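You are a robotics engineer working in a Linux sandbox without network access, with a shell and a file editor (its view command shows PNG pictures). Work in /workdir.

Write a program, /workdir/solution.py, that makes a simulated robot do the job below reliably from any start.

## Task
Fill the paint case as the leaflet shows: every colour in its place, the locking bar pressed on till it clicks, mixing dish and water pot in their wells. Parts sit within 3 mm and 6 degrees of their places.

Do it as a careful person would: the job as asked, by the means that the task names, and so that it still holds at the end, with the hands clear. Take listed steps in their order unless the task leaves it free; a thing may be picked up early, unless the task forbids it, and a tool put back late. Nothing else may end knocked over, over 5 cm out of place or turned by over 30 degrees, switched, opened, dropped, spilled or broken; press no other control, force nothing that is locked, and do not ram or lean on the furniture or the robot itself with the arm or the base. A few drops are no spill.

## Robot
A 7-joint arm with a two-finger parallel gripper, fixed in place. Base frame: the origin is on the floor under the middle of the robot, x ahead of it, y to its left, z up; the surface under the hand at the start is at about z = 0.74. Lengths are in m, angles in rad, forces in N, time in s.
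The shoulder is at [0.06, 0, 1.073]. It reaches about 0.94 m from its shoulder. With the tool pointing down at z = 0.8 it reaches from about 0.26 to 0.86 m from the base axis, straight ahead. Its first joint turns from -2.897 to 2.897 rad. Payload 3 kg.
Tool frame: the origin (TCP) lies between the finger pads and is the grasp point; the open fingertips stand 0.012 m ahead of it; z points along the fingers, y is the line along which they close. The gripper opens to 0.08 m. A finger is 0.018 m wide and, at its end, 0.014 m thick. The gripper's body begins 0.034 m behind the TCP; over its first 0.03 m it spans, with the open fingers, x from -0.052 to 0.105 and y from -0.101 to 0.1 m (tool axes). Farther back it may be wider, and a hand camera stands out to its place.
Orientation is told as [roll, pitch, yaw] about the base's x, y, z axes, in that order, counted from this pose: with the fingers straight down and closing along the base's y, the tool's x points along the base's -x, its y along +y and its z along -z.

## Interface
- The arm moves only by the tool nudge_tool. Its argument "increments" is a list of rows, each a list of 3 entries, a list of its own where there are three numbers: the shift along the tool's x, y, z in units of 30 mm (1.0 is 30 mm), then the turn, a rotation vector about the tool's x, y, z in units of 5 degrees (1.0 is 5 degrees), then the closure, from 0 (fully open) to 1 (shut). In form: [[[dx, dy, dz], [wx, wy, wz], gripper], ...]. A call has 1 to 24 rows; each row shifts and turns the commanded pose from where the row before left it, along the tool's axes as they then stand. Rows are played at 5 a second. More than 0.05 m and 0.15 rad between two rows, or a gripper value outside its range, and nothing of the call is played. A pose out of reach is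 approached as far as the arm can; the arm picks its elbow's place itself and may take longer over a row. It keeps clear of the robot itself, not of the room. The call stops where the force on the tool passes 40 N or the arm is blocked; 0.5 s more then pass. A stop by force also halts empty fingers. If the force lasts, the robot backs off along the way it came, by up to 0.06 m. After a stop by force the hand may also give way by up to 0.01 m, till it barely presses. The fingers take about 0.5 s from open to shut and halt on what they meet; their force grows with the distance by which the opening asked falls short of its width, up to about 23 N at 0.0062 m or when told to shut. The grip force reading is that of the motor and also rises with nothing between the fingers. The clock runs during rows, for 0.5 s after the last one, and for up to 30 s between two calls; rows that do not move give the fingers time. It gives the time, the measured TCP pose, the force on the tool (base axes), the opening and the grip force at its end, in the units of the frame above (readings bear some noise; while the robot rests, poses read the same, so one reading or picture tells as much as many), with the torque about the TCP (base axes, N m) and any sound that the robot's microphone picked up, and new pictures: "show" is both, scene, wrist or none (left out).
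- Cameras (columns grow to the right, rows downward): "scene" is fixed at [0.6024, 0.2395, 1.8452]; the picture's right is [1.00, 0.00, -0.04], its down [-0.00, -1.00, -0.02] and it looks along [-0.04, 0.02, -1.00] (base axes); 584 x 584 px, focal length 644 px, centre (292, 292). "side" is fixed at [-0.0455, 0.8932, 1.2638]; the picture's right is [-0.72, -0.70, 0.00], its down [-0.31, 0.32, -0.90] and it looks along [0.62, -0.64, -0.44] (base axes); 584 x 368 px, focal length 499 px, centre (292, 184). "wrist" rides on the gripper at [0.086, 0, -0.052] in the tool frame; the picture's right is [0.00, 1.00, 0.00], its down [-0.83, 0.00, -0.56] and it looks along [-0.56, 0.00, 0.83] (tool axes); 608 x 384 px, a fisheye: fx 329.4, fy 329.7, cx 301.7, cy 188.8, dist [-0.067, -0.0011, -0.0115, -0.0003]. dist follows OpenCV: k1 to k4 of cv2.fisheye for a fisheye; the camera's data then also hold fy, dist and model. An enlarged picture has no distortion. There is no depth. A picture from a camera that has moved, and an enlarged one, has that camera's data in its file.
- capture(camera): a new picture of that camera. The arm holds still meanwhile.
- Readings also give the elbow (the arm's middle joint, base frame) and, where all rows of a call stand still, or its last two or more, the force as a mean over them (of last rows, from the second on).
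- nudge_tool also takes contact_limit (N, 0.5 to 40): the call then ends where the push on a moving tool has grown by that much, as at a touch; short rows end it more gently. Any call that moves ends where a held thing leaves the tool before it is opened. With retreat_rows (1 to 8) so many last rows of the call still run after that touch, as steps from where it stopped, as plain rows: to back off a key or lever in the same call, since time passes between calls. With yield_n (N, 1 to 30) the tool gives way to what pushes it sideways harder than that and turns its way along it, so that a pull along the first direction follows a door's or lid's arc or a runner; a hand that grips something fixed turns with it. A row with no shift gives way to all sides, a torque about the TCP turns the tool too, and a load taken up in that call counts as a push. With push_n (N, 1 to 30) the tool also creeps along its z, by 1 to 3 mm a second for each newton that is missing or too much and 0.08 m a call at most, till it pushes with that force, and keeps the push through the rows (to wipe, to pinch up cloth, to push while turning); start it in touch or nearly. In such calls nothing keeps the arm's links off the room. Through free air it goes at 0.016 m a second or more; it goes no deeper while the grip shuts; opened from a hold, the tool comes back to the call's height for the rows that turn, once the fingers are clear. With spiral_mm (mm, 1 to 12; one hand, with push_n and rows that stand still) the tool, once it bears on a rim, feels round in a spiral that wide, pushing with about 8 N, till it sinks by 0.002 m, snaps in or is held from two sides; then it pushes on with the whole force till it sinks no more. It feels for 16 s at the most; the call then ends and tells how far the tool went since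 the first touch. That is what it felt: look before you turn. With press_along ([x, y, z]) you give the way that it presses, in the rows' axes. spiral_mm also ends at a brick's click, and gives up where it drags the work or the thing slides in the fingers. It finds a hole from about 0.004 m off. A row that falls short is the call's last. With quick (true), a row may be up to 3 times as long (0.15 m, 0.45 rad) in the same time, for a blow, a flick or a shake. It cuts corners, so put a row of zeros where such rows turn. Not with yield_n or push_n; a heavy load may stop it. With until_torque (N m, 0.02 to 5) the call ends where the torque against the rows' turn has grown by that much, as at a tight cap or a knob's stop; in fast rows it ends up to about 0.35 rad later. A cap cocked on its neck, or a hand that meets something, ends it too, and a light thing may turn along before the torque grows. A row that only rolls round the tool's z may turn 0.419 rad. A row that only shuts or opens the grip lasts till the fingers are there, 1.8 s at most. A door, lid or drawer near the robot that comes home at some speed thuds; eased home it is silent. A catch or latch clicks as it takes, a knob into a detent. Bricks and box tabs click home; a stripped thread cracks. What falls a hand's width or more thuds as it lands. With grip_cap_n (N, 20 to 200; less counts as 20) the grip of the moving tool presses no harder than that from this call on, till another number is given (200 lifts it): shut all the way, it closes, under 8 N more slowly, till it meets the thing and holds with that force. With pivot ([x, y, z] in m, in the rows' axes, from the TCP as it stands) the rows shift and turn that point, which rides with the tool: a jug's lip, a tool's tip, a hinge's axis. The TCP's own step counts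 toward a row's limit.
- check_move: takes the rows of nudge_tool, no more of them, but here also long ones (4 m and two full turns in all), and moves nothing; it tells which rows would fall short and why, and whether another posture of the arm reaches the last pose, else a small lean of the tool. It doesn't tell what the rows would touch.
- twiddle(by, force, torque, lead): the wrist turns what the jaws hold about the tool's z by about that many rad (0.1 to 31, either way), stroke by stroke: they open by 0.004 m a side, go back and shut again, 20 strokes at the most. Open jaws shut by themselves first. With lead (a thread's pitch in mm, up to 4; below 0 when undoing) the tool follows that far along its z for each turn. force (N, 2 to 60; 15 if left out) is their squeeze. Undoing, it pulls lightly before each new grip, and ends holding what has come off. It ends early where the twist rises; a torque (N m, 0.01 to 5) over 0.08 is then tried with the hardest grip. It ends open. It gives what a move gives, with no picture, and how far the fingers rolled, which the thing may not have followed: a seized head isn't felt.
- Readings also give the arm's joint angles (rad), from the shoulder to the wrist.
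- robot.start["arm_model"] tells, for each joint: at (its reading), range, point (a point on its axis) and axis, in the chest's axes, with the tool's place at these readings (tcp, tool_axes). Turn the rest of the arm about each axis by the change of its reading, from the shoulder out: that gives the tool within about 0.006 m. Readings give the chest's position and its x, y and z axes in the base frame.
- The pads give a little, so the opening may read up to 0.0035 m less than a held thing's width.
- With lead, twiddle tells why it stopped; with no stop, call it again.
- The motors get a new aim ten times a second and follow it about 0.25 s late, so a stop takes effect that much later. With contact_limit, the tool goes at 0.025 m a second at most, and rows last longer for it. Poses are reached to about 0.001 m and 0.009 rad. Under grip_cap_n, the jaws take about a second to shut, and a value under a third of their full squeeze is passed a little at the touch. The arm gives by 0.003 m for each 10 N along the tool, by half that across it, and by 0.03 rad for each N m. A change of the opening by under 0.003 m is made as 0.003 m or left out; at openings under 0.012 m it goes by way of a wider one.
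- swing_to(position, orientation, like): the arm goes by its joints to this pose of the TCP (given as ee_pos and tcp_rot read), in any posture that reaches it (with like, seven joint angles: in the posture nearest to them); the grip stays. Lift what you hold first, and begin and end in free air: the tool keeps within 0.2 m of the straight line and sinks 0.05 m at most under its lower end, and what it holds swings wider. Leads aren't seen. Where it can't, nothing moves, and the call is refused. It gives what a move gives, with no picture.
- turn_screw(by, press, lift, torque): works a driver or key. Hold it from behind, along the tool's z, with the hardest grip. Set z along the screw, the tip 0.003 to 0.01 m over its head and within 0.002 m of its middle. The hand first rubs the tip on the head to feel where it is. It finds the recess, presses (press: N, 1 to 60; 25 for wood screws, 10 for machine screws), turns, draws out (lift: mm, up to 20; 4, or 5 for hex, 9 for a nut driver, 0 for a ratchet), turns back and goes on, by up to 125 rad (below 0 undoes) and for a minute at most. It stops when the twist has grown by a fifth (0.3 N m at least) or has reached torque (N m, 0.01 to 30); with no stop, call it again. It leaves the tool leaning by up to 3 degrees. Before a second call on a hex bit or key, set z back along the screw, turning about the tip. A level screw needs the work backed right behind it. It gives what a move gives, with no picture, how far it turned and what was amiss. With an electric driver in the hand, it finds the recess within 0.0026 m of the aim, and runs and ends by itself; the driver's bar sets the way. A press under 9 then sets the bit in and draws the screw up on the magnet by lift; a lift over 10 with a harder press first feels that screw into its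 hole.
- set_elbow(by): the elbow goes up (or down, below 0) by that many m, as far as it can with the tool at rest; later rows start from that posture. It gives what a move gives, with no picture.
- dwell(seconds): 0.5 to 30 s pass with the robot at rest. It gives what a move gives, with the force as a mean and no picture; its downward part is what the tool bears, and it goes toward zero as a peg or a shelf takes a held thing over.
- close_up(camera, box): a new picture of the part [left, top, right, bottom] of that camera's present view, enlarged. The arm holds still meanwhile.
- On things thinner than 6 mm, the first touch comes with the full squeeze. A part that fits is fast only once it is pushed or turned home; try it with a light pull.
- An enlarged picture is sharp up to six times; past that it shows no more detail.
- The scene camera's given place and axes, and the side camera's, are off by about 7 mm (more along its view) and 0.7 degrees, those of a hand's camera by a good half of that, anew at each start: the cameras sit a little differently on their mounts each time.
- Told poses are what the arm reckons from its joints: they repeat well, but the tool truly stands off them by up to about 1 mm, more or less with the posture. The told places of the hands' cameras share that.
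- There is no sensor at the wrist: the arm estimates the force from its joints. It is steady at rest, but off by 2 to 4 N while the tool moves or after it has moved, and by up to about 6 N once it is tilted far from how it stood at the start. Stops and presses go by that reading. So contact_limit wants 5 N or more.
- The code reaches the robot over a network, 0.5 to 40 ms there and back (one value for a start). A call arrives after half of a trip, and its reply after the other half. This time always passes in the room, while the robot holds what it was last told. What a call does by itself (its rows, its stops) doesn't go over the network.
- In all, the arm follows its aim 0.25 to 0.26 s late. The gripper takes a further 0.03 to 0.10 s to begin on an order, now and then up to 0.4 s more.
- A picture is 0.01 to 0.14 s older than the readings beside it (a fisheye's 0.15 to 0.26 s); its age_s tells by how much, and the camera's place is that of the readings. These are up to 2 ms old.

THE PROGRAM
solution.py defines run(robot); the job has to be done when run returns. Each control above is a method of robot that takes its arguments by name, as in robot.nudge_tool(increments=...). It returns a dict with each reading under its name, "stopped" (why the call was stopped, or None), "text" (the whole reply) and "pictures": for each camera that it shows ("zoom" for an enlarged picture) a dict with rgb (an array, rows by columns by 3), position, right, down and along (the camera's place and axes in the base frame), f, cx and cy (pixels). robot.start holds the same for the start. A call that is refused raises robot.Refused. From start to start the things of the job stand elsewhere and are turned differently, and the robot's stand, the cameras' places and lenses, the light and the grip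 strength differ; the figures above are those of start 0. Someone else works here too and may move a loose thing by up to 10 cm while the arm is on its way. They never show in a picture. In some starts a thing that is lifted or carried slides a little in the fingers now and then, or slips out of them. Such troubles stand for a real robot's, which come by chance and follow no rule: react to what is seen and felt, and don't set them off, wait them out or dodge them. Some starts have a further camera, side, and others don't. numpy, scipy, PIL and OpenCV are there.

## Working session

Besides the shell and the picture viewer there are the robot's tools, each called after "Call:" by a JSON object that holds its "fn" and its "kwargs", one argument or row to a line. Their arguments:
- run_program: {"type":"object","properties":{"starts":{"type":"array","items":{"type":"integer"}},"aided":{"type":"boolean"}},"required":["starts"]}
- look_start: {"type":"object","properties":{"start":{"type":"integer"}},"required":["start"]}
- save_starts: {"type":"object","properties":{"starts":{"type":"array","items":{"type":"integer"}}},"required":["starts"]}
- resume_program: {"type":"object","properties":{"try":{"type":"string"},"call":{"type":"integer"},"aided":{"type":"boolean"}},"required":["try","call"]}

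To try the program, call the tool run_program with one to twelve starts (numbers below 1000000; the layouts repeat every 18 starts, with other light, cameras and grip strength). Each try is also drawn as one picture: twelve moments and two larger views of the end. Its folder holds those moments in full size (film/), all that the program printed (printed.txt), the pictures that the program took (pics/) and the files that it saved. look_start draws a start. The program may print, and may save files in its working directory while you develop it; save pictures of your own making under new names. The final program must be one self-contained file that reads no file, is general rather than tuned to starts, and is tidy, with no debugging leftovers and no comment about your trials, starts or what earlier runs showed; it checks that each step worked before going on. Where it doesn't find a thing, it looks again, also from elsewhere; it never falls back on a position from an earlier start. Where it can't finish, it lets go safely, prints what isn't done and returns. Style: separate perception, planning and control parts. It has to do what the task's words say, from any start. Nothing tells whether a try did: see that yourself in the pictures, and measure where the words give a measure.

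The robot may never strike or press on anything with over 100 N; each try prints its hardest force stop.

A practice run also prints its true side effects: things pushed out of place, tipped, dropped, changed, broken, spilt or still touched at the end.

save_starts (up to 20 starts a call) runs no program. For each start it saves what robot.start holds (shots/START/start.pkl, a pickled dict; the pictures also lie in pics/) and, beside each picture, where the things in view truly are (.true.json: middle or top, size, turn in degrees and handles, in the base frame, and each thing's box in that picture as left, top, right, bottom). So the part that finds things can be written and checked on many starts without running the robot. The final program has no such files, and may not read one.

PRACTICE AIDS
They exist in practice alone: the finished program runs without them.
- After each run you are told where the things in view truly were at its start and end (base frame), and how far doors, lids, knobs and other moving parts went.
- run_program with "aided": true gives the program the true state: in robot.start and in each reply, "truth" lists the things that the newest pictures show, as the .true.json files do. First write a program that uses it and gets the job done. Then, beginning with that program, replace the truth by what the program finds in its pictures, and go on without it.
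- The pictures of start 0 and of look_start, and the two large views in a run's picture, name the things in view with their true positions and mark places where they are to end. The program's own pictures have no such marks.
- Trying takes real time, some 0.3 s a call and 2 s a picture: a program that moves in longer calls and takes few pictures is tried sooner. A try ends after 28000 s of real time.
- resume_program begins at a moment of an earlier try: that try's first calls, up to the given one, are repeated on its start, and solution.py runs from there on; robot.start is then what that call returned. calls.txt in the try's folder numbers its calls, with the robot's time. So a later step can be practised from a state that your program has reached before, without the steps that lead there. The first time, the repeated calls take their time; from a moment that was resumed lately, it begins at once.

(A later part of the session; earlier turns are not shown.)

```bash
cd /workdir && cat src/4_world* src/5_planning*
```

```text
# ---------------------------------------------------------------------- the world model

WORK_AREA = (0.56, 0.36)    # half sizes, round the case, of the patch that is searched


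class World:
    """What is known of the things on the table."""

    def __init__(self):
        self.case = Thing('case', CASE)
        self.trays = [Thing('tray', TRAY, [TRAY_COLOUR]) for _ in range(2)]
        self.parts = leaflet_parts()
        self.leaflet = Solid()
        self.seated = set()
        self.refuted = defaultdict(list)    # for each part, the poses where a close look found nothing
        self.bare_table = np.empty((0, 3))
        self.table = None   # its height

    def seat(self, part):
        return self.case.pose @ part.seat

    def move_case(self, frame):
        self.case.pose = frame
        for part in self.seated:
            part.pose = self.seat(part)

    def follow_case(self, view):
        """Fit the case to a survey, searching for it if it has been moved. Gives whether it is seen."""
        guess = pose([*self.case.position[:2], self.table + CASE_SIZE[2]], heading(self.case.pose))
        frame, backing = refine(CASE, guess, [view], self.blockers(self.case), doubt_of(3, 0, 2), mm(5, 3, 2))
        if backing < 0.8:
            contents = sum((part.shape.solid.at(part.seat) for part in self.seated), Solid()).grown(MM)
            elsewhere = find_case(view, guess, (0.35, 0.35), contents)
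            frame, backing = max((frame, backing), elsewhere, key=by_support)
        if backing > LIKELY:
            self.move_case(pose([*frame[:2, 3], guess[2, 3]], heading(frame)))
        return backing > LIKELY

    def solid(self, *left_out):
        """All that the hand could run into."""
        table = Solid.box([0, 0, self.table - 0.05], [4, 4, 0.1])
        things = [self.case] + self.trays + self.parts
        return sum((thing.solid for thing in things if thing not in left_out), table + self.leaflet)

    def blockers(self, *left_out):
        """All that could hide an edge, with margins that keep edges on a support in sight."""
        supports = [thing.solid.grown(-MM) for thing in [self.case] + self.trays if thing not in left_out]
        parts = [part.solid.grown(0.7 * MM) for part in self.parts if part not in left_out]
        return sum(supports + parts, Solid())

    def ground(self, shape, position):
        """The height of the table, tray, case, well floor or seated part that would bear a shape."""
        if shape is TRAY:
            return self.table
        height = max((thing.shape.size[2] for thing in [self.case] + self.trays
                      if thing.covers(position[None])[0]), default=0)
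        local = apply(inv(self.case.pose), position[None])
        if (np.linalg.norm((WELLS - local)[:, :2], axis=1).min() < 3 * MM
                or shape is PAN and beyond_rectangle(local, DISH_WELL, DISH.size)[0] < -10 * MM):
            height -= WELL_DEPTH
        seated = sum((part.solid for part in self.seated), Solid()).grown(mm(4, 4, 0))
        return max(self.table + height, seated.top_under(position))

    def on_table(self, points):
        trays = [tray.solid.skin(1.0) for tray in self.trays if tray.pose is not None]
        sides = ConvexHull(np.vstack([self.bare_table, *trays])[:, :2]).equations
        return (points[..., :2] @ sides[:, :2].T + sides[:, 2]).max(-1) < 15 * MM

    def laid_flat(self, shape, frame):
        """The shape at rest on what lies under it."""
        rest = settled(shape, frame)
        rest[2, 3] = self.ground(shape, frame[:3, 3]) + np.abs(rest[2, :3]) @ shape.size / 2
        return rest

    def flat_odds(self, thing, frame):
        """How much worse a thing may fit lying flat than aslant: it needs something to lean on."""
        corners = apply(frame, thing.shape.corners)
        stepped = len({self.ground(thing.shape, corner) for corner in corners}) > 1
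        if stepped or self.case.covers(corners).any() or thing.shape is POT and tumbled(frame):
            return 0.04
        others = sum((part.solid for part in self.parts if part is not thing), Solid())
        return 0.2 if others.distance(apply(frame, thing.shape.solid.skin(10 * MM))).min() < 8 * MM else 1

    def fit_near(self, thing, guess, views, doubt=None):
        """The pose of a loose thing near the guess, and its support."""
        shape = thing.shape
        doubt = shape.doubt if doubt is None else doubt
        blockers = self.blockers(thing).near(guess[:3, 3], shape.size[0] / 2 + 0.1)
        free = refine(shape, search(shape, guess, views, doubt), views, blockers, doubt)
        flat = self.laid_flat(shape, free[0])
        flat = refine(shape, flat, views, blockers, level_doubt(flat, 3, 5), mm(3, 2, 1.5, 1, 1))
        return flat if flat[1] + self.flat_odds(thing, flat[0]) > free[1] else free

    def fit(self, thing, guess, views):
        """The same, but a part that fits badly is also tried in the ways in which it may have fallen."""
        shape = thing.shape
        fits = [self.fit_near(thing, guess, views)]
        if fits[0][1] < 0.75:
            ray = guess[:3, 3] - np.mean([view.frame[:3, 3] for view in views], 0)
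            doubt = doubt_of(*[shape.size[0] / 8 / MM] * 2, 12, 12)
            for yaw, (pitch, roll) in itertools.product(range(0, 180, 30), shape.tumbles):
                start = pose(ORIGIN, yaw * DEG, pitch * DEG, roll * DEG)
                height = self.ground(shape, guess[:3, 3]) + np.abs(start[2, :3]) @ shape.size / 2
                start[:3, 3] = guess[:3, 3] + ray * (height - guess[2, 3]) / ray[2]
                frame, backing = self.fit_near(thing, start, views, doubt)
                fits.append((frame, backing - 0.1 * tumbled(frame)))
        return max(fits, key=by_support)

    def colour_match(self, thing, frame, views, if_hidden=0.0):
        points = apply(frame, grid(np.linspace(-0.35, 0.35, 6), (-0.25, 0, 0.25), [0.25]) * thing.shape.size)
        blockers = self.blockers(thing, self.case)
        values = np.concatenate([likeness(view.colours_at(points, blockers), thing.colours, view.light)
                                 for view in views])
        return values.mean() if len(values) > 3 else if_hidden

    def still_there(self, thing, views):
        """Check a thing against a survey, and follow it if it has shifted a little."""
        views = sharpest(views, thing.position)
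        if thing in self.seated:
            return self.colour_match(thing, thing.pose, views, if_hidden=1) > 0.2
        thing.pose, backing = refine(thing.shape, thing.pose, views, self.blockers(thing),
                                     level_doubt(thing.pose, 2, 4))
        return convincing(backing, self.colour_match(thing, thing.pose, views))

    def patches(self, thing, views):
        """The patches of a thing's colour and size in the work area, as (strength, pose)."""
        shape, tray = thing.shape, thing.shape is TRAY
        height = self.table + (3 * MM if tray else 12 * MM + shape.size[2] / 2)
        frame = pose([*self.case.position[:2], height], heading(self.case.pose))
        chart = Chart(views, frame, WORK_AREA, 4 * MM if tray else 2 * MM, Solid() if tray else self.leaflet)
        image = chart.likeness(thing.colours, tray or self.on_table(chart.points))
        for other in self.trays if tray else self.parts:
            cells = other.covers(chart.points)
            if other in self.seated:    # the thing may lie on it
                cells &= chart.likeness(other.colours, cells) > image / 4
            image[cells] = 0
        return [(strength, self.laid_flat(shape, guess))
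                for strength, guess in blob_candidates(chart, shape, image, 3) if strength > 0.12]

    def best_patch(self, thing, patches, views, fit):
        """The pose of the thing at the patch that suits it best, or None."""
        best, highest = None, 0
        for strength, guess in patches:
            near = sharpest(views, guess[:3, 3])
            frame, backing = fit(thing, guess, near)
            colour = self.colour_match(thing, frame, near)
            refuted = any(gap(frame, spot)[0] < 8 * MM for spot in self.refuted[thing])
            if convincing(backing, colour) and not refuted and strength + backing + colour > highest:
                best, highest = frame, strength + backing + colour
        return best

    def find(self, thing, views):
        """Search the whole work area for a thing, upright at first and then fallen over."""
        patches = self.patches(thing, views)
        thing.pose = self.best_patch(thing, patches, views, self.fit_near)
        if thing.pose is None:
            thing.pose = self.best_patch(thing, patches[:2], views, self.fit)
        if thing.shape is TRAY and thing.pose is not None and thing.pose[:3, 1] @ self.case.pose[:3, 1] < 0:
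            thing.pose = thing.pose @ pose(yaw=np.pi)

    def doubt_place(self, part, for_good):
        """Forget where a part was thought to be; for good, the next search passes that place over."""
        if for_good:
            self.refuted[part].append(part.pose)
        part.pose = None

    def chart_table(self, view):
        """Note where the table is bare, and where the leaflet stands behind the case."""
        frame = raised(self.case.pose, -CASE_SIZE[2])
        view.gauge_light(apply(frame, grid(np.linspace(-0.13, 0.13, 14), mm(-130, -110, 110, 130), [0])))
        chart = Chart([view], frame, WORK_AREA, 4 * MM)
        bare = chart.likeness([TABLE_COLOUR]) > 0.3
        self.bare_table = chart.points[cv2.blur(bare.astype(np.float32), (15, 15)) > 0.9]

        paper = (chart.likeness([PAPER_COLOUR]) > 0.3) & (chart.local[..., 1] > 0.13)
        paper = cv2.morphologyEx(paper.astype(np.uint8), cv2.MORPH_CLOSE, np.ones((3, 3)))
        count, labels, stats, _ = cv2.connectedComponentsWithStats(paper)
        if count > 1 and stats[1:, cv2.CC_STAT_WIDTH].max() * chart.cell > 0.2:
            sheet = labels == 1 + stats[1:, cv2.CC_STAT_WIDTH].argmax()
            columns = np.flatnonzero(sheet.any(0))
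            x, y, _ = chart.local[sheet.argmax(0)[columns], columns].T
            slope, offset, _, _ = theilslopes(y, x, method='joint')
            middle = x.mean(), offset + slope * x.mean(), 0
            foot = chart.frame @ pose(middle, np.arctan(slope), 0, -20 * DEG)
            self.leaflet = Solid.box([0, 0.05, 0.15], [max(np.ptp(x), 0.46), 0.1, 0.32]).at(foot)

    def update(self, views):
        """Bring trays and parts up to date with a survey; loose ones first, as they may hide others."""
        for view in views:
            view.gauge_light(self.bare_table)
        things = self.trays + sorted(self.parts, key=lambda part: -part.shape.size.prod())
        loose = [thing for thing in things if thing not in self.seated]
        for group in loose, [thing for thing in things if thing in self.seated]:
            for thing in group:
                in_sight = thing.pose is not None and views[0].shows(thing.position[None])[0]
                if in_sight and not self.still_there(thing, views):
                    thing.pose = None
                    self.seated.discard(thing)
            for thing in group:
                if thing.pose is None:
                    self.find(thing, views)


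def sharpest(views, position):
    """The most enlarged view that has the position well inside it, as a list of one."""
    def merit(view):
        pixel = view.project(position)
        return bool(view.frames(pixel, 45)), round(view.focal / 700), -np.abs(pixel - len(view.rgb) / 2).max()

    return [max(views, key=merit)]


# ======================================================================================
# Planning
# ======================================================================================

SHOULDER = np.array([0.06, 0, 1.073])
FLANGE = 0.207                  # from the wrist to the TCP, along the tool
WRIST_OFFSET, ARM_LENGTH = 0.088, 0.702
BODY_ROOM = 0.29                # the wrist keeps this far from the shoulder's axis
FINGERS_DOWN = pose(pitch=np.pi)
WRIST_TURNS = (-1.9, 3.5)       # the range of the tool's yaw, counted from the arm's bearing
BODY_SKIN = HAND_BODY.skin(14 * MM)
RELEASE_GAP = 4 * MM
WIDEST = 0.08


def tool_pose(position, yaw, lean=0.0, roll=0.0):
    """A positive lean raises the camera's side of the hand."""
    return pose(position, yaw, lean, roll) @ FINGERS_DOWN


def bearing(position):
    return np.arctan2(position[1], position[0] - SHOULDER[0])


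def attitude(tool):
    """Yaw, lean and roll of the tool; the yaw is on the branch that the wrist can turn through."""
    roll, lean, yaw = Rotation.from_matrix((tool @ FINGERS_DOWN)[:3, :3]).as_euler('xyz')
    middle = bearing(tool[:3, 3]) + np.mean(WRIST_TURNS)
    return np.array([middle + wrap(yaw - middle), lean, roll])


def flange_offset(tool):
    return tool[:3, 3] - FLANGE * tool[:3, 2] - SHOULDER


def reachable(tool, slack=0.0):
    flange = flange_offset(tool)
    axial = flange @ tool[:3, 2]
    stretch = np.hypot(np.sqrt(flange @ flange - axial ** 2) - WRIST_OFFSET, axial)
    turn = attitude(tool)[0] - bearing(tool[:3, 3])
    outward = tool[:3, 2] @ spoke(bearing(tool[:3, 3]))   # near the body the wrist bends little that way
    room = BODY_ROOM + 0.2 * max(outward - 0.4, 0)
    return (stretch < ARM_LENGTH + slack and np.hypot(*flange[:2]) > room - 4 * slack
            and WRIST_TURNS[0] - 10 * slack < turn < WRIST_TURNS[1] + 10 * slack)


def between(start, end, shift, turn):
    """Poses at most this shift and turn apart, on the way that curves round the robot's body."""
    first, last = (np.r_[bearing(tool[:3, 3]), np.hypot(*(tool[:3, 3] - SHOULDER)[:2]),
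                         tool[2, 3] - SHOULDER[2], attitude(tool)] for tool in (start, end))
    change = last - first
    length = np.linalg.norm(change[:3] * [max(first[1], last[1]), 1, 1])
    count = int(max(length / shift, np.abs(change[3:]).sum() / turn)) + 1
    return [tool_pose(SHOULDER + spoke(angle) * radius + UP * height, *angles)
            for angle, radius, height, *angles in np.linspace(first, last, count + 1)[1:]]


def hand_skin(opening):
    return np.vstack([fingers(opening).skin(5 * MM), BODY_SKIN])


def clearance(obstacles, frame, skin):
    return obstacles.near(frame[:3, 3], 0.22).distance(apply(frame, skin)).min()


def turned(frame, shape):
    """All poses in which the shape looks as it does at this one."""
    return [frame @ pose(yaw=2 * np.pi * k / shape.turns) for k in range(shape.turns)]


@dataclass
class Grip:
    """A way to take a shape."""
    axis: int           # the axis of the shape along which the fingers close
    width: float
    tips: tuple         # heights of the fingertips over the shape's middle, the best one first
    shifts: tuple       # offsets along the other axis
    seats: bool = True  # whether the fingers have room at the seat


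GRIPS = {
    PAN: [Grip(1, 26 * MM, mm(0, -3.5, 3), mm(0, -4, 4, -8, 8)),
          Grip(0, 34 * MM, mm(-3.5, 0), mm(0, -4, 4), seats=False)],
    BAR: [Grip(1, 12 * MM, mm(-1), mm(0, -15, 15, -28, 28))],
    DISH: [Grip(1, 50 * MM, mm(0, -3.5, 2), mm(0, -15, 15, -30, 30))],
    POT: [Grip(1, 50 * MM, mm(3, 10), mm(0))]}
TUMBLED_GRIPS = GRIPS | {
    PAN: [Grip(axis, PAN.size[axis], mm(-2, 2, 7), mm(0, -4, 4), seats=False) for axis in range(3)],
    POT: [Grip(1, 48 * MM, mm(-7, -3), mm(0, -6, 6), seats=False)]}
LEANS, ROLLS = np.array([0, 7, 14, 21, 28, 35, 40, -7]) * DEG, np.array([0, -7, 7]) * DEG
WIDE_LEANS, WIDE_ROLLS = np.arange(-28, 50, 7) * DEG, np.array([0, -10, 10, -22, 22]) * DEG


@dataclass
class Grasp:
    part: Thing
    grip: Grip
    frame: np.ndarray   # the part's pose, turned so that the grip's axis lies along the tool's y
    tool: np.ndarray
    opening: float
    direct: bool        # whether the part can go to its seat in this grasp

    def hold(self):
        """The part's pose in the tool's frame, once the pads have centred and squared it."""
        hold = inv(self.tool) @ self.frame
        axis = hold[:3, self.grip.axis]
        square, _ = Rotation.align_vectors([AXES[1]], [axis * np.sign(axis[1])])
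        hold[:3, :3] = square.as_matrix() @ hold[:3, :3]
        hold[1, 3] = 0
        return hold


def closing_lines(part, grip):
    """The part's frames, and the directions in which the fingers may close on them."""
    frame = part.pose
    if part.shape is POT and tumbled(frame):
        frame = frame @ pose(yaw=np.arctan2(frame[2, 1], frame[2, 0]))
        return [(frame, frame[:3, 1] * side) for side in (1, -1)]
    frames = turned(frame, part.shape)[:part.shape.turns // 2]
    return [(frame, frame[:3, grip.axis] * side) for frame in frames for side in (1, -1)
            if abs(frame[2, grip.axis]) < np.sin(42 * DEG)]


def grasp_options(part):
    """(cost, grip, frame, tool) for all ways to take a part where it lies."""
    grips, leans, rolls = GRIPS, LEANS, ROLLS
    if tumbled(part.pose):
        grips, leans, rolls = TUMBLED_GRIPS, WIDE_LEANS, WIDE_ROLLS
    top = rotate(part.pose, part.shape.corners)[:, 2].max()
    for grip in grips[part.shape]:
        tips = [(0.3 * rank ** 3, tip) for rank, tip in enumerate(grip.tips) if tip < top - 4.5 * MM]
        for (frame, closing), lean, roll, shift, (cost, tip) in itertools.product(
                closing_lines(part, grip), leans, rolls, grip.shifts, tips):
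            yaw = np.arctan2(-closing[0], closing[1])
            tool = tool_pose(frame[:3, 3] + spoke(yaw) * shift, yaw, lean, roll)
            tool[:2, 3] -= 9 * MM * tool[:2, 2]
            tool[2, 3] += tip + FINGERTIP * np.cos(lean) + 9 * MM * abs(np.sin(lean))
            askew = np.arccos(min(tool[:3, 1] @ closing, 1))
            cost += (abs(lean) / 0.25 + askew / 0.07 + abs(roll) / 0.3
                     + (abs(shift) / (0.12 * part.shape.size[0])) ** 1.5)
            if askew < 30 * DEG:
                yield cost, grip, frame, tool


def plan_grasp(world, part, now, to_seat=True):
    """The best grasp of a part with the tool at now, or None.

    Direct grasps are preferred, and for a fallen part those in which it can be stood up.
    """
    obstacles = world.solid(part).near(part.position, 0.3)
    yaw_now = attitude(now)[0]
    options = [(cost + 0.15 * abs(attitude(tool)[0] - yaw_now), grip, frame, tool)
               for cost, grip, frame, tool in grasp_options(part)
               if reachable(tool) and reachable(raised(tool, 0.04))]
    least = 10 if tilt(part.pose) > 135 * DEG else 0     # it takes two goes to turn a part over
    best, lowest = None, np.inf
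    for cost, grip, frame, tool in sorted(options, key=lambda option: option[0]):
        if cost + least >= lowest:
            break
        extent = np.ptp(rotate(frame, part.shape.corners) @ tool[:3, 1])
        span = grip.width + extent - part.shape.size[grip.axis]
        for side_gap, extra in ((6 * MM, 0), (3 * MM, 0.5)):
            grasp = Grasp(part, grip, frame, tool, min(span + 2 * side_gap, WIDEST), False)
            room = clearance(obstacles, tool, hand_skin(grasp.opening))
            total = cost + extra + max(0, 3.4 * MM - room) / MM
            if room < MM or total >= lowest or clearance(part.solid, tool, BODY_SKIN) < 3 * MM:
                continue
            if tumbled(frame):
                stances = ways_to_stand(part.shape, grasp.hold(), grip)
                total += 10 * stances[0].quarters + 5 * stances[0].cost if stances else 30
            elif to_seat:
                square = grip.seats and abs(tool[:3, 1] @ frame[:3, grip.axis]) > np.cos(8 * DEG)
                grasp.direct = square and plan_seating(world, part, grasp.hold(), grip, tool) is not None
                total += 0 if grasp.direct else 3
            if total < lowest:
                best, lowest = grasp, total
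    return best


def plan_seating(world, part, hold, grip, now):
    """The tool's pose that seats the held part, or None if the hand has no room for it."""
    obstacles, skin = world.solid(part), hand_skin(grip.width + 2 * RELEASE_GAP)
    if part.shape is BAR and abs(inv(hold)[0, 3]) > 18 * MM:
        return None
    tools = [seat @ inv(hold) for seat in turned(world.seat(part), part.shape)]
    for tool in sorted(tools, key=lambda tool: abs(attitude(tool)[0] - attitude(now)[0])):
        if reachable(tool) and tilt(tool @ FINGERS_DOWN) < (15 if part.shape is BAR else 30) * DEG:
            for short in mm(0, 1, 2):
                if clearance(obstacles, raised(tool, short), skin) > 0.3 * MM:
                    return tool if part.shape is BAR else raised(tool, short)
    return None


@dataclass(order=True)
class Stance:
    """A way to hold a part on level ground before letting it go."""
    quarters: int   # how many quarter turns from upright it then comes to rest, at worst
    cost: float
    lean: float
    roll: float
    height: float   # of the tool over the ground


def ways_to_stand(shape, hold, grip):
    """The stances for a held part, the best first."""
    def rest(lean, roll=0.0):
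        return settled(shape, tool_pose(ORIGIN, 0, lean, roll) @ hold)

    skin, body = hand_skin(grip.width + 2 * RELEASE_GAP), apply(hold, shape.solid.skin(12 * MM))
    tools = [rest(lean) @ inv(hold) for lean in WIDE_LEANS[::5]]
    flat_on_a_face = {tuple(attitude(tool)[1:].round(3)) for tool in tools if tool[2, 2] < -0.5}
    stances = []
    for lean, roll in flat_on_a_face | {(lean, 0.0) for lean in WIDE_LEANS}:
        tool = tool_pose(ORIGIN, 0, lean, roll)
        part_depth, hand_depth = (-apply(tool, points)[:, 2].min() for points in (body, skin))
        drop = max(0, hand_depth + 2 * MM - part_depth)
        if drop < 6 * MM and WIDE_LEANS[0] <= lean <= WIDE_LEANS[-1] and abs(roll) < 25 * DEG:
            quarters = max(round(tilt(rest(lean + slip, roll)) / (np.pi / 2)) for slip in (-7 * DEG, 7 * DEG))
            cost = gap(tool @ hold, rest(lean, roll))[1] + 0.1 * abs(lean) + 10 * DEG * drop / MM
            stances.append(Stance(quarters, cost, lean, roll, part_depth + drop))
    return sorted(stances)


def plan_set_down(world, part, hold, grip, now):
    """The tool's pose that stands the held part on free table before the case, or None."""
    obstacles, skin = world.solid(part), hand_skin(grip.width + 2 * RELEASE_GAP)
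    others = sum((thing.solid for thing in [world.case] + world.trays + world.parts if thing is not part),
                 world.leaflet)
    body = part.shape.solid.skin(8 * MM)
    bare = cKDTree(world.bare_table[:, :2])
    spots = grid(np.arange(-0.3, 0.31, 0.02), np.arange(-0.32, -0.1, 0.02), [0])
    for stance in ways_to_stand(part.shape, hold, grip)[:8]:
        # An upright part is laid as it will lie in the case; any other needs room for a leaning hand.
        across = np.pi / 2 if grip.axis == 0 and not stance.quarters else 0
        yaws = sorted(heading(world.case.pose) + across + np.arange(4) * np.pi / 2, key=lambda yaw: (
            round(abs(np.sin(yaw - heading(world.case.pose) - across))),
            abs(attitude(tool_pose(world.case.position, yaw))[0] - attitude(now)[0])))
        best = -0.21 if stance.quarters else -0.15
        nearest_first = spots[np.argsort(np.hypot(spots[:, 0], 2 * (spots[:, 1] - best)))]
        for spot, yaw in itertools.product(apply(world.case.pose, nearest_first), yaws):
            tool = tool_pose(UP * (world.table + stance.height), yaw, stance.lean, stance.roll)
            tool[:2, 3] = spot[:2] - (tool @ hold)[:2, 3]
            points = apply(tool @ hold, body)
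            if (reachable(tool) and bare.query(points[:, :2])[0].max() < 25 * MM
                    and others.distance(points).min() > 35 * MM and clearance(obstacles, tool, skin) > MM):
                return tool
    return None


def plan_looks(world, part, opening):
    """Tool poses from which the wrist camera sees a part from all sides, its broad faces first."""
    broad = part.pose[:3, 2 if part.shape is PAN and abs(part.pose[2, 2]) < 0.7 else 0]
    obstacles, skin = world.solid(), hand_skin(opening)
    for turn in np.array([0, 180, 90, 270, 45, 225, 135, 315]) * DEG:
        tools = (tool_pose(part.position + UP * height, np.arctan2(broad[1], broad[0]) + turn, lean)
                 for height, lean in ((0.06, -12 * DEG), (0.09, 0), (0.09, 25 * DEG)))
        yield from itertools.islice(
            (tool for tool in tools if reachable(tool) and clearance(obstacles, tool, skin) > 12 * MM), 1)


def in_line(first, second):
    """Whether one pose lies almost straight over the other."""
    return np.hypot(*(first - second)[:2, 3]) < 5 * MM and gap(first, second)[1] < 5 * DEG


def plan_route(world, start, goal, skin, lift, *held):
    """Waypoints up from start, across, and down to goal, no higher than the way needs, or None."""
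    if in_line(start, goal):
        return [goal]
    obstacles = world.solid(*held)
    front = apply(world.case.pose, mm(0, -120, 0)[None])[0]
    for extra in mm(0, 12, 25, 45, 80, 140):
        first, last = (raised(end, max(0, world.table + lift + extra - end[2, 3])) for end in (start, goal))
        middle = np.r_[front[:2], min(first[2, 3], last[2, 3])]
        for turning_place in (None, last[:3, 3], first[:3, 3], middle):
            turn = [] if turning_place is None else [tool_pose(turning_place, *attitude(end))
                                                     for end in (start, goal)]
            way = [first, *turn, last]
            steps = [step for a, b in zip(way, way[1:]) for step in between(a, b, 0.02, 0.12)]
            if (all(reachable(step, 5 * MM) for step in steps)
                    and all(clearance(obstacles, step, skin) > 7 * MM for step in steps)):
                return way + [goal]
    return None


def in_the_way(world, part):
    """The loose parts that lie where a part, or the hand that seats it, has to go."""
    grip = GRIPS[part.shape][0]
    tool = world.seat(part) @ tool_pose(UP * (grip.tips[0] + FINGERTIP), 0)
    space = np.vstack([apply(world.seat(part), part.shape.solid.skin(6 * MM)),
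                       apply(tool, hand_skin(grip.width + 2 * RELEASE_GAP))])
    return [other for other in world.parts
            if other is not part and other not in world.seated and other.solid.distance(space).min() < 2 * MM]


def plan_step(world, part, now):
    """The grasp that brings the job on: of the part itself, or of a part that is in its way."""
    blocking = in_the_way(world, part)
    grasp = None if blocking else plan_grasp(world, part, now)
    if grasp:
        return grasp
    loose = [other for other in world.parts
             if other is not part and other.pose is not None and other not in world.seated]
    crowding = sorted((other.solid.distance(part.position[None])[0], k) for k, other in enumerate(loose))
    for other in blocking + [loose[k] for distance, k in crowding if distance < 0.1]:
        grasp = plan_grasp(world, other, now, to_seat=False)
        if grasp:
            return grasp
    return None
```

```bash
cd /workdir && cat src/6_control* src/8_dev*
```

```text
# ======================================================================================
# Control
# ======================================================================================

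class Trouble(Exception):
    """A step did not go as planned."""


class Arm:
    """Moves the tool by rows.

    Rows are steps from the last aim. In free air that is set to the measured pose after each move,
    so that errors do not add up.
    """

    def __init__(self, robot):
        self.robot = robot
        self.reading = robot.start
        self.aim = self.tool
        self.closure = float(np.clip(1 - self.opening / WIDEST, 0, 1))
        self.sounds = []

    @property
    def tool(self):
        return tool_pose(self.reading['ee_pos'], *self.reading['tcp_rot'][::-1])

    @property
    def opening(self):
        return self.reading['gripper_width']

    @property
    def upward_force(self):
        return self.reading['wrist_force'][2]

    @property
    def solid(self):
        """The hand and the arm's links, generously."""
        tool, elbow = self.tool, np.array(self.reading['elbow'])
        joints = [apply(tool, mm(0, 0, -120)[None])[0], apply(tool, mm(0, 0, -330)[None])[0], elbow, SHOULDER]
        links = (Solid.box(point, [0.15] * 3) for ends in zip(joints, joints[1:])
                 for point in np.linspace(*ends, 5))
        return sum(links, (HAND_BODY + fingers(self.opening)).grown(10 * MM).at(tool))

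    @property
    def cramped(self):
        """Whether the shoulder has turned away from the tool, toward the end of its range."""
        return abs(self.reading['joint angles'][0] - bearing(self.tool[:3, 3])) > 1.5

    def holds(self, width):
        return self.closure == 1 and self.opening > width - 5 * MM

    def _order(self, control, **arguments):
        try:
            self.reading = control(**arguments)
        except self.robot.Refused as refusal:
            self.aim = self.tool
            raise Trouble(f'the robot refused a move ({refusal})') from refusal
        if self.reading.get('heard'):
            self.sounds.append(str(self.reading['heard']))

    def _play(self, aims, **options):
        """Go through these commanded poses. Gives the reason if the robot stopped on the way."""
        for first in range(0, len(aims), 24):
            rows = []
            for aim in aims[first:first + 24]:
                step = step_between(self.aim, aim)
                rows.append([(step[:3] / 0.03).tolist(), (step[3:] / (5 * DEG)).tolist(), self.closure])
                self.aim = aim
            self._order(self.robot.nudge_tool, increments=rows, **options)
            stopped = self.reading['stopped'] or ('out of reach' in self.reading['text'] and 'out of reach')
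            if stopped or 'push_n' in options:
                self.aim = self.tool
                return stopped
        return None

    def travel(self, waypoints, stride=0.045):
        """Go through free air and come to rest."""
        aims = [self.aim]
        for waypoint in waypoints:
            if gap(aims[-1], waypoint).max() > 0.2 * MM:
                aims += between(aims[-1], waypoint, stride, 3 * stride)
        stopped = self._play(aims[1:] + aims[-1:] * 2)
        self.aim = self.tool
        distance, angle = gap(self.tool, waypoints[-1])
        log('      go', step_between(waypoints[-1], self.tool), attitude(self.tool) / DEG, np.round(self.reading.get('joint_angles', self.reading.get('joint angles', [0])), 2).tolist())
        if stopped or distance > 8 * MM or angle > 3 * DEG:  # dev
            log('SHORT', self.reading['text'])
        if stopped or distance > 8 * MM or angle > 3 * DEG:
            raise Trouble(f'the arm did not arrive ({stopped or "it fell short"})')

    def raise_elbow(self):
        """Over many moves the elbow tends to swing out; bring it back over the arm."""
        sideways = unit(np.cross(UP, flange_offset(self.tool)))
        if abs((self.reading['elbow'] - SHOULDER) @ sideways) > 0.04:
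            with suppress(Trouble):
                self._order(self.robot.set_elbow, by=0.3)
                self.aim = self.tool
                log('      elbow', self.reading['joint angles'], self.reading['text'][-200:] if self.reading['stopped'] else '')

    def swing(self, goal):
        """Go by the joints, and so get out of a cramped posture into the one of the start."""
        angles, joints = attitude(goal), list(self.robot.start['joint angles'])
        joints[0] = float(bearing(goal[:3, 3]))
        joints[6] = float(joints[0] - angles[0])
        self._order(self.robot.swing_to, position=goal[:3, 3].tolist(),
                    orientation=wrap(angles[::-1]).tolist(), like=joints)
        self.aim = self.tool
        log('SWING', self.reading['text'])

    def move(self, target, **options):
        """A short, slow, straight move. Gives the reason if the robot stopped on the way."""
        aims = between(self.aim, target, 8 * MM, 0.05)
        return self._play(aims + aims[-1:], **options)

    def settle(self, target):
        """Move in free air, then correct until the readings agree with the target."""
        for _ in range(4):
            stopped = self.move(target)
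            self.aim = self.tool
            if stopped:
                raise Trouble(f'the arm did not arrive ({stopped})')
            if (gap(self.tool, target) < (0.45 * MM, 0.005)).all():
                return

    def height_over(self, target):
        return self.tool[2, 3] - target[2, 3]

    def open_to(self, opening):
        """Set the fingers; a change too small for the gripper goes by way of a wider opening."""
        change = abs(opening - self.opening)
        for width in [] if change < MM else [opening] if change > 3.5 * MM else [opening + 8 * MM, opening]:
            self.closure = float(np.clip(1 - width / WIDEST, 0, 1))
            self._play([self.aim] * 2)

    def shut(self):
        self.closure = 1.0
        self._play([self.aim] * 3)

    def feel_for_hole(self):
        """Bear lightly on a rim and feel round until the held part sinks in."""
        self._play([self.aim] * 3, push_n=6, spiral_mm=4, press_along=(-self.aim[2, :3]).tolist())


class Eyes:
    """Takes enlarged pictures of chosen points with the scene camera and the wrist camera."""

    def __init__(self, robot, arm):
        self.robot, self.arm = robot, arm
        self.scene = Camera('scene', 8 * MM, 0.8 * DEG, faintest_edge=0.025)
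        self.wrist = Camera('wrist', 4 * MM, 0.5 * DEG, faintest_edge=0.013)
        self.lenses = robot.start['pictures']
        self.mount = inv(arm.tool) @ told_frame(self.lenses['wrist'])

    def _box(self, camera, frame, points):
        lens = self.lenses[camera.name]
        size = np.array(lens['rgb'].shape[1::-1])
        if points is None:
            return [0, 0, *size.tolist()]
        local = apply(inv(frame @ camera.correction), points)
        angle = np.arctan2(np.hypot(local[:, 0], local[:, 1]), local[:, 2])
        radius = angle if lens.get('model') == 'fisheye' else np.tan(angle)
        pixels = lens['f'] * radius[:, None] * unit(local[:, :2]) + [lens['cx'], lens['cy']]
        half = np.clip(np.ptp(pixels, axis=0).max() / 2, 60, size.min() / 2)
        middle = np.clip((pixels.min(0) + pixels.max(0)) / 2, half, size - half)
        return np.r_[middle - half, middle + half].round().astype(int).tolist()

    def _picture(self, camera, frame, points):
        box = self._box(camera, frame, points)
        return self.robot.close_up(camera=camera.name, box=box)['pictures']['zoom']

    def from_above(self, points=None):
        picture = self._picture(self.scene, told_frame(self.lenses['scene']), points)
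        return View(self.scene, picture, self.arm.solid)

    def from_hand(self, points=None):
        tool = self.arm.tool
        picture = self._picture(self.wrist, tool @ self.mount, points)
        return View(self.wrist, picture, (PALM + fingers(self.arm.opening)).grown(1.5 * MM).at(tool))


def surroundings(frame, size, margin):
    """The corners of a level patch round a thing."""
    frame = pose(frame[:3, 3]) if tumbled(frame) else frame
    return apply(frame, grid((-1, 1), (-1, 1), [0]) * (size / 2 + margin))


def log(*items):
    def show(x):
        if isinstance(x, np.ndarray) and x.shape == (6,):
            return '[%.1f %.1f %.1f | %.1f %.1f %.1f]' % (*x[:3] / MM, *x[3:] / DEG)
        if isinstance(x, np.ndarray):
            return str(x.round(1))
        return '%.4g' % x if isinstance(x, (float, np.floating)) else str(x)
    with open('log.txt', 'a') as f:
        print(*map(show, items), file=f)


_print = print


def print(*a, **k):
    if k:
        _print(*a, **k)
    else:
        log('>>', *a)
        if 'seated' not in a[0]:
            _print(*a)


_pic = Eyes._picture
_count = itertools.count()


def _logged(self, camera, frame, points):
    import pickle
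    p = _pic(self, camera, frame, points)
    n = next(_count)
    j = _jobs[0]
    w = j.world
    state = dict(pic={k: v for k, v in p.items() if k != 'rgb'}, jpg=cv2.imencode('.png', p['rgb'][..., ::-1], [cv2.IMWRITE_PNG_COMPRESSION, 1])[1], cam=camera.name, corr=camera.correction, tool=self.arm.tool,
                 opening=self.arm.opening, table=w.table, case=w.case.pose, parts=[q.pose for q in w.parts], trays=[q.pose for q in w.trays],
                 seated=[q in w.seated for q in w.parts], hold=j.hold if j.grasp else None, held=j.grasp.part.name if j.grasp else None,
                 leaflet=(w.leaflet.frames, w.leaflet.halves), truth=self.arm.reading.get('truth'), clock=self.arm.reading['clock'])
    with open('views.pkl', 'ab') as f:
        pickle.dump(state, f)
    if camera.name == 'wrist':
        log('  pic', n)
    return p


Eyes._picture = _logged
_jobs = []
_init = Job.__init__
Job.__init__ = lambda self, robot: (_init(self, robot), _jobs.append(self))[0]


_run = run
STATE = None


def _set_up(self, place):
    w = self.world
    self.eyes.scene.correction, self.eyes.wrist.correction = np.array(STATE['scene']), np.array(STATE['wrist'])
    w.table = STATE['table']
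    w.seated = {p for p, s in zip(w.parts, STATE['seated']) if s}
    w.move_case(np.array(STATE['case']))


if STATE:
    Job.set_up = _set_up


def run(robot):
    if 'wrist' not in robot.start.get('pictures', {}):
        robot.start = robot.nudge_tool(increments=[[[0, 0, 0], [0, 0, 0], 0.0]] * 3, show='both')
    _run(robot)


ONLY = []
if ONLY:
    Job.left_to_do = lambda self: [p for p in self.world.parts if p not in self.world.seated and any(o in p.name for o in ONLY)]
    TRIES_PER_PART = 6

_truth = {}
_zoom = Eyes._picture


def _with_truth(self, camera, frame, points):
    if not hasattr(self, 'wrapped'):
        self.wrapped = real = self.robot

        class Spy:
            def close_up(_, **k):
                r = real.close_up(**k)
                _truth.update({t['name']: t for t in r.get('truth') or []})
                return r
        self.robot = Spy()
    p = _zoom(self, camera, frame, points)
    j = _jobs[0]
    if _truth and camera.name == 'wrist' and j.world.table:
        q = j.left_to_do()[0]
        t, c = _truth.get(q.name.replace(' pan', ' paint pan')), _truth['paint case']
        if t:
            log('    TRUE', apply(inv(pose([*c['centre'][:2], .753], c['yaw'] * DEG) @ q.seat), np.array([t['centre']]))[0] / MM, t['yaw'] - c['yaw'], t['tilt'], t['foot_top_z'])
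    return p


Eyes._picture = _with_truth


DROP = 0.25
if DROP:
    _rng = np.random.default_rng()
    _order = Arm._order

    def _dropping(self, control, **k):
        j = _jobs[0] if _jobs else None
        rows = k.get('increments')
        if j and j.grasp and rows and len(k) == 1 and self.closure == 1 and len(rows) > 7 and self.opening > 0.005 \
                and sum(np.hypot(*r[0][:2]) for r in rows) > 2 and _rng.random() < DROP * (1 if j.grasp.part.shape is PAN else 2.4):
            at = int(_rng.integers(max(1, len(rows) - 9), len(rows) - 3))
            rows = [r if i < at else [r[0], r[1], float(1 - (self.opening + 0.008) / 0.08)] for i, r in enumerate(rows)][:at + 4]
            _order(self, control, increments=rows)
            _order(self, control, increments=[[[0, 0, 0], [0, 0, 0], 1.0]] * 3)
            self.reading['stopped'] = 'DROPPED ' + j.grasp.part.name
            return
        _order(self, control, **k)
    Arm._order = _dropping
```

```bash
cd /workdir && cat src/7_job*
```

```text
# ======================================================================================
# The job
# ======================================================================================

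PARKING_PLACES = [(0.33, -0.15, 1.05), (0.25, 0.3, 1.05)]
SWING_HEIGHT = 1.0
CASE_HEIGHT = 0.74 + CASE_SIZE[2]   # roughly, until it is measured
CALIBRATION_VIEWS = [               # the tool's position, yaw and lean in the case's frame
    (mm(0, -10, 160), 90, 0), (mm(60, -20, 100), 0, 0), (mm(-60, -20, 100), 180, 0),
    (mm(0, -60, 120), 258, 25), (mm(0, -60, 85), 90, 22)]
HIGH_LOOK, LOW_LOOK, HOVER = 90 * MM, 40 * MM, 32 * MM
TRIES_PER_PART = 20


class Job:
    def __init__(self, robot):
        self.arm = Arm(robot)
        self.eyes = Eyes(robot, self.arm)
        self.world = World()
        self.grasp = None   # set while the fingers hold a part
        self.hold = None    # that part's pose in the tool's frame

    @property
    def holding(self):
        return self.grasp is not None and self.arm.holds(self.grasp.grip.width)

    # ------------------------------------------------------------------ getting about

    def go(self, goal):
        """Travel to a pose, clear of all that is known; a held part is carried low."""
        if self.grasp:
            part = self.grasp.part
            body = apply(self.hold, part.shape.solid.skin(8 * MM))
            skin = np.vstack([hand_skin(self.arm.opening), body])
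            lift = self.arm.tool[2, 3] - apply(self.arm.tool, body)[:, 2].min() + 36 * MM
            route = plan_route(self.world, self.arm.aim, goal, skin, lift, part)
        else:
            route = plan_route(self.world, self.arm.aim, goal, hand_skin(self.arm.opening), 0.1)
        if route is None:
            raise Trouble('there is no free way for the arm')
        self.arm.travel(route, 0.03 if self.grasp else 0.045)
        self.arm.raise_elbow()

    def park(self, place):
        """Take the arm out of the scene camera's way."""
        now = self.arm.aim
        turn = np.clip(attitude(now)[0] - bearing(now[:3, 3]), -0.5, 2.1)
        goal = tool_pose(place, turn + bearing(place))
        try:
            if self.world.table is None:
                self.arm.travel([raised(now, max(0, 0.9 - now[2, 3])), goal])
                self.arm.raise_elbow()
            else:
                self.go(goal)
        except Trouble:
            with suppress(Trouble):
                self.arm.travel([raised(self.arm.aim, max(0, SWING_HEIGHT - self.arm.aim[2, 3]))])
            if self.arm.tool[2, 3] < SWING_HEIGHT - 0.05:
                raise
            self.arm.swing(goal)
        if self.arm.cramped:
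            with suppress(Trouble):
                self.arm.swing(goal)

    # ------------------------------------------------------------------ looking

    def set_up(self, place):
        """Find the case, and calibrate both cameras on it."""
        world, eyes = self.world, self.eyes
        self.park(place)
        rough, backing = find_case(eyes.from_above(), pose([0.6, 0, CASE_HEIGHT]), (0.45, 0.75))
        if backing < LIKELY:
            raise Trouble('the case is not in sight')
        above = eyes.from_above(surroundings(rough, CASE_SIZE, 0.02))
        seen, _ = refine(CASE, rough, [above], Solid(), doubt_of(5, 0, 3), mm(4, 3, 2, 1))
        rough = pose([*seen[:2, 3], CASE_HEIGHT], heading(seen))

        views, sightings = [], []
        eyes.wrist.correction = np.eye(4)
        for position, yaw, lean in CALIBRATION_VIEWS:
            tool = rough @ tool_pose(position, yaw * DEG, lean * DEG)
            if reachable(tool):
                self.arm.travel([tool])
                self.arm.raise_elbow()
                view = eyes.from_hand(surroundings(rough, CASE_SIZE, 0.02))
                frame, backing = max((find_case(view, raised(rough, height), (0.19, 0.14))
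                                      for height in mm(0, -12, 12)), key=by_support)
                log('sighting', frame[:3, 3] / MM, backing)
                if backing > SURE:
                    views.append(view)
                    sightings.append(frame)
        if len(views) < 3:
            raise Trouble('the wrist camera does not see the case')
        case = reconcile(eyes.wrist, views, sightings)
        case, backing = calibrate(eyes.wrist, case, views, Solid(), doubt_of(20, 20, 5))
        log('calibration', backing)
        if backing < SURE:
            raise Trouble('the views of the case do not agree')
        eyes.scene.correction = inv(above.told) @ case @ inv(seen) @ above.frame
        calibrate(eyes.scene, case, [above], Solid(), doubt_of(0))
        world.table = case[2, 3] - CASE_SIZE[2]
        world.move_case(case)

    def survey(self, places=PARKING_PLACES):
        """Bring the whole world model up to date with the scene camera."""
        world, eyes = self.world, self.eyes
        for place in places:
            self.park(place)
            wide = eyes.from_above()
            if world.follow_case(wide):
                break
        else:
            raise Trouble('the case is not in sight')
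        world.chart_table(wide)
        zones = [world.case.pose @ pose(mm(x, -25, 0)) for x in (-290, 0, 290)]
        world.update([wide] + [eyes.from_above(surroundings(zone, mm(300, 380, 0), 0)) for zone in zones])

    def hunt(self, part):
        """Look for a missing part with the arm parked elsewhere, then with the wrist camera."""
        self.survey(PARKING_PLACES[::-1])
        for x in (0, -0.25, 0.25):
            tool = self.world.case.pose @ tool_pose([x, -0.2, 0.2], np.pi / 2)
            if part.pose is None and reachable(tool):
                self.go(tool)
                zone = self.world.case.pose @ pose([x, 0, 0])
                view = self.eyes.from_hand(surroundings(zone, CASE_SIZE, 0.1))
                view.gauge_light(self.world.bare_table)
                self.world.find(part, [view])
        if part.pose is None:
            self.world.refuted.clear()
            raise Trouble('it is not in sight')

    def measure_hold(self, view):
        """Fit the held part's pose in the tool's frame. Gives whether it was seen."""
        tool, shape = self.arm.tool, self.grasp.part.shape
        square = self.arm.opening < self.grasp.grip.width + MM
        frame, backing = fit_held(shape, tool, self.hold, view, square)
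        log('hold', step_between(tool @ self.hold, frame), backing, self.arm.opening)
        if backing > shape.likely:
            self.hold = inv(tool) @ frame
        return backing > shape.likely

    def look_at_held(self, margin):
        self.check_hold()
        part = self.grasp.part
        part.pose = self.arm.tool @ self.hold
        return self.eyes.from_hand(surroundings(part.pose, part.shape.size, margin))

    def check_hold(self):
        if not self.holding:
            raise Trouble('it is not in the fingers')

    def measure_case(self, view):
        """Fit the case to a wrist view, and also to a wider one if that shows few of its edges."""
        case, views = self.world.case, [view]
        blockers = self.world.blockers(case)
        if match(CASE, case.pose, view, blockers, MM).weights.sum() < 30:
            views.append(self.eyes.from_hand())
        frame, backing = refine(CASE, case.pose, views, blockers, doubt_of(3, 1, 1.5), mm(4, 3, 2, 1, 1))
        if backing < SURE + 0.1:
            guess = search(CASE, case.pose, views, doubt_of(4, 0, 2))
            shifted = refine(CASE, guess, views, blockers, doubt_of(3, 1, 1.5), mm(3, 2, 1, 1))
            frame, backing = max((frame, backing), shifted, key=by_support)
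        log('case', step_between(case.pose, frame), [(m.weights.sum(), round(m.support(), 2)) for m in (match(CASE, frame, v, blockers, MM) for v in views)], backing)
        if backing < SURE:
            raise Trouble('the case is not where it was')
        self.world.move_case(frame)

    # ------------------------------------------------------------------ handling

    def measure_loose(self, part, views):
        """Fit a part that lies under the hand to the wrist camera's views; the last one counts most."""
        world = self.world
        frame, _ = world.fit(part, part.pose, views)
        frame, backing = refine(part.shape, frame, views[-1:], world.blockers(part), level_doubt(frame, 1, 1))
        if part.shape is BAR:
            frame, backing = best_lengthwise(BAR, frame, views[-1:], world.blockers(part))
        log('look', step_between(part.pose, frame), backing, tilt(frame) / DEG)
        if backing < part.shape.likely - (0.15 if len(views) == 1 else 0):
            world.doubt_place(part, for_good=backing < 0.25)
            raise Trouble('it is not where it was')
        if part.shape is PAN:  # dev
            log('rim', *[rim_relief(f, v) for f in (frame, frame @ pose(roll=np.pi)) for v in views])
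        part.pose = paint_side_up(frame, views) if part.shape is PAN else frame

    def inspect(self, part):
        """Measure a part that lies awkwardly from two sides."""
        views = []
        self.arm.open_to(0.06)
        for tool in plan_looks(self.world, part, self.arm.opening):
            with suppress(Trouble):
                self.go(tool)
                views.append(self.eyes.from_hand(surroundings(part.pose, part.shape.size, 40 * MM)))
            if len(views) == 2:
                break
        if views:
            self.measure_loose(part, views)

    def approach(self, grasp, to_seat):
        """Come down over a part, measuring it twice. Gives the grasp that suits the measurement."""
        part, views = grasp.part, []
        for height, margin in ((HIGH_LOOK, 60 * MM), (LOW_LOOK, 30 * MM)):
            self.arm.open_to(grasp.opening)
            self.go(raised(grasp.tool, height))
            views.append(self.eyes.from_hand(surroundings(part.pose, part.shape.size, margin)))
            self.measure_loose(part, views)
            grasp = plan_grasp(self.world, part, self.arm.aim, to_seat)
            if grasp is None:
                raise Trouble('the fingers have no room')
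        return grasp

    def take(self, grasp):
        arm = self.arm
        arm.open_to(grasp.opening)
        if not in_line(arm.aim, grasp.tool):
            self.go(raised(grasp.tool, LOW_LOOK))
        arm.settle(raised(grasp.tool, 0.75 * LOW_LOOK))
        if arm.move(grasp.tool, contact_limit=8) or arm.height_over(grasp.tool) > 2 * MM:
            raise Trouble('the fingers met something on the way down')
        arm.shut()
        log('took', step_between(grasp.tool, arm.tool), arm.opening, attitude(grasp.tool) / DEG, grasp.direct)
        grasp.tool = arm.tool
        self.grasp, self.hold = grasp, grasp.hold()
        self.world.refuted.clear()
        self.check_hold()
        arm.move(raised(grasp.tool, HOVER))
        self.check_hold()

    def release(self):
        """Open the fingers a little and lift them straight off."""
        arm = self.arm
        if self.grasp:
            self.grasp.part.pose = arm.tool @ self.hold
            arm.open_to(max(arm.opening, self.grasp.grip.width) + 2 * RELEASE_GAP)
            self.grasp = None
        arm.travel([raised(arm.aim, LOW_LOOK)], 0.012)

    def set_down(self):
        """Stand the held part on free table, or failing that on what lies below it."""
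        grasp, arm = self.grasp, self.arm
        target = plan_set_down(self.world, grasp.part, self.hold, grasp.grip, arm.aim)
        if target is None:
            target = raised(arm.aim, self.world.table - arm.aim[2, 3] + FINGERTIP)
        else:
            self.go(raised(target, HOVER))
        self.check_hold()
        log('took down', attitude(target) / DEG, tilt(target @ self.hold) / DEG)
        arm.move(target, contact_limit=6)
        self.release()
        grasp.part.pose = self.world.laid_flat(grasp.part.shape, grasp.part.pose)

    def line_up(self):
        """Bring the held part just over its seat. Gives the tool's pose when seated, or None."""
        world, arm, grasp = self.world, self.arm, self.grasp
        part, low = grasp.part, False
        target = plan_seating(world, part, self.hold, grasp.grip, arm.aim)
        for _ in range(6):
            if target is None:
                break
            if low:
                arm.settle(raised(target, WELL_DEPTH + 3 * MM))
            else:
                self.go(raised(target, HOVER))
            view = self.look_at_held(45 * MM)
            if not self.measure_hold(view):
                break
            part.pose = arm.tool @ self.hold
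            self.measure_case(view)
            before, target = target, plan_seating(world, part, self.hold, grasp.grip, arm.aim)
            if target is None:
                break
            shift, turn = gap(before, target)
            if low and shift < 2.5 * MM and turn < 2.5 * DEG:
                arm.settle(raised(target, WELL_DEPTH + 3 * MM))
                return target
            low = not low and shift < 4 * MM and turn < 4 * DEG
        return None

    def lower_into_seat(self, target):
        """Go down in two steps, and feel for the opening if the part bears on the rim."""
        arm, bar = self.arm, self.grasp.part.shape is BAR
        for height in [WELL_DEPTH / 2] if bar else [WELL_DEPTH / 2, 0]:
            stage = raised(target, height)
            stopped = arm.move(stage)
            self.check_hold()
            log('down', height, step_between(stage, arm.tool), arm.reading['wrist_force'])
            if stopped or arm.height_over(stage) > 1.6 * MM:
                arm.feel_for_hole()
                log('SPIRAL', step_between(stage, arm.tool), arm.reading['text'][:400])
                self.check_hold()
                if arm.height_over(stage) > 2 * MM:
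                    return False
                target = raised(arm.tool, -arm.height_over(target))
        return self.press_till_click(target) if bar else True

    def press_till_click(self, target):
        arm = self.arm
        for depth in np.arange(0, 22, 2) * MM:
            stopped = arm.move(raised(target, -depth))
            log('press', depth, step_between(target, arm.tool), arm.reading['wrist_force'], arm.sounds)
            if stopped or self.bar_clicked() or arm.upward_force > 33:
                break
        arm.move(raised(target, arm.height_over(target)))
        return self.bar_clicked()

    def bar_clicked(self):
        return any('snap' in sound or 'click' in sound for sound in self.arm.sounds)

    def seems_seated(self, part):
        near = gap(part.pose, self.world.seat(part))[0] < 4 * MM and not tumbled(part.pose)
        return near and (part.shape is not BAR or self.bar_clicked())

    def check_seat(self, part):
        """Measure a part under the hand against its seat, and note it if it sits there."""
        world, shape = self.world, part.shape
        view = self.eyes.from_hand(surroundings(part.pose, shape.size, 45 * MM))
        self.measure_case(view)
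        seat, blockers = world.seat(part), world.blockers(part)
        level, level_support = refine(shape, seat, [view], blockers, doubt_of(1, 0.3, 2), mm(1.5, 1, 1))
        guess = search(shape, raised(seat, 1.5 * MM), [view], shape.doubt / 2)
        free, free_support = refine(shape, guess, [view], blockers, shape.doubt / 2)
        log('seat', step_between(seat, level), level_support, step_between(seat, free), free_support)
        proud = free_support > level_support + 0.1 and free[2, 3] > seat[2, 3] + 1.3 * MM
        if proud or level_support < shape.likely + 0.1 or gap(seat, level)[0] > 2.5 * MM:
            return False
        if shape is PAN and tumbled(paint_side_up(level, [view])):
            part.pose = level @ pose(roll=np.pi)
            return False
        world.seated.add(part)
        part.pose = seat
        return True

    def seat_held(self):
        part = self.grasp.part
        self.arm.sounds.clear()
        for _ in range(3):
            target = self.line_up()
            if target is None:
                return False
            if self.lower_into_seat(target):
                self.release()
                if not self.check_seat(part):
                    raise Trouble('it does not sit in its place')
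                return True
        return False

    def advance(self, part):
        """One pick and place toward seating the part."""
        if part.pose is None:
            self.hunt(part)
        if tumbled(part.pose) or plan_grasp(self.world, part, self.arm.aim, to_seat=False) is None:
            self.inspect(part)
        grasp = plan_step(self.world, part, self.arm.aim)
        if grasp is None:
            self.world.doubt_place(part, for_good=True)
            raise Trouble('the fingers have no room')
        grasp = self.approach(grasp, to_seat=grasp.part is part)
        if grasp.part is part and self.seems_seated(part) and self.check_seat(part):
            return
        self.take(grasp)
        measured = self.measure_hold(self.look_at_held(15 * MM))
        if not (grasp.direct and measured and self.seat_held()):
            self.set_down()
            print(f'{grasp.part.name}: set down on the table')

    def let_go(self):
        """After a trouble: put down what is held, and lift the hand clear."""
        if self.holding:
            with suppress(Trouble):
                self.set_down()
                return
        if self.holding:
            self.arm.move(raised(self.arm.aim, self.world.table - self.arm.aim[2, 3]), contact_limit=6)
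        self.release()

    # ------------------------------------------------------------------ the whole

    def left_to_do(self):
        return [part for part in self.world.parts if part not in self.world.seated]

    def cycle(self, count):
        """Survey, then work on the next part. Gives False once the survey shows all parts seated."""
        if self.world.table is None:
            self.set_up(PARKING_PLACES[count % 2])
        self.survey()
        if not self.left_to_do():
            return False
        part = self.left_to_do()[0]
        log('==', part.name, self.arm.reading['clock'], [p.name for p in self.world.parts if p.pose is None])
        self.advance(part)
        if part in self.world.seated:
            print(f'{part.name}: seated')
        return True

    def run(self):
        tries = Counter()
        while max(tries.values(), default=0) < TRIES_PER_PART:
            step = next((part.name for part in self.left_to_do()), 'last check')
            try:
                if not self.cycle(tries[step]):
                    return
            except Trouble as trouble:
                print(f'{step}: {trouble}')
                with suppress(Trouble):
                    self.let_go()
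            tries[step] += 1
        with suppress(Trouble):
            self.park(PARKING_PLACES[0])


def run(robot):
    job = Job(robot)
    job.run()
    left = [part.name for part in job.left_to_do()]
    print('Not done: ' + ', '.join(left) if left else 'The case is filled and the bar has clicked.')
```

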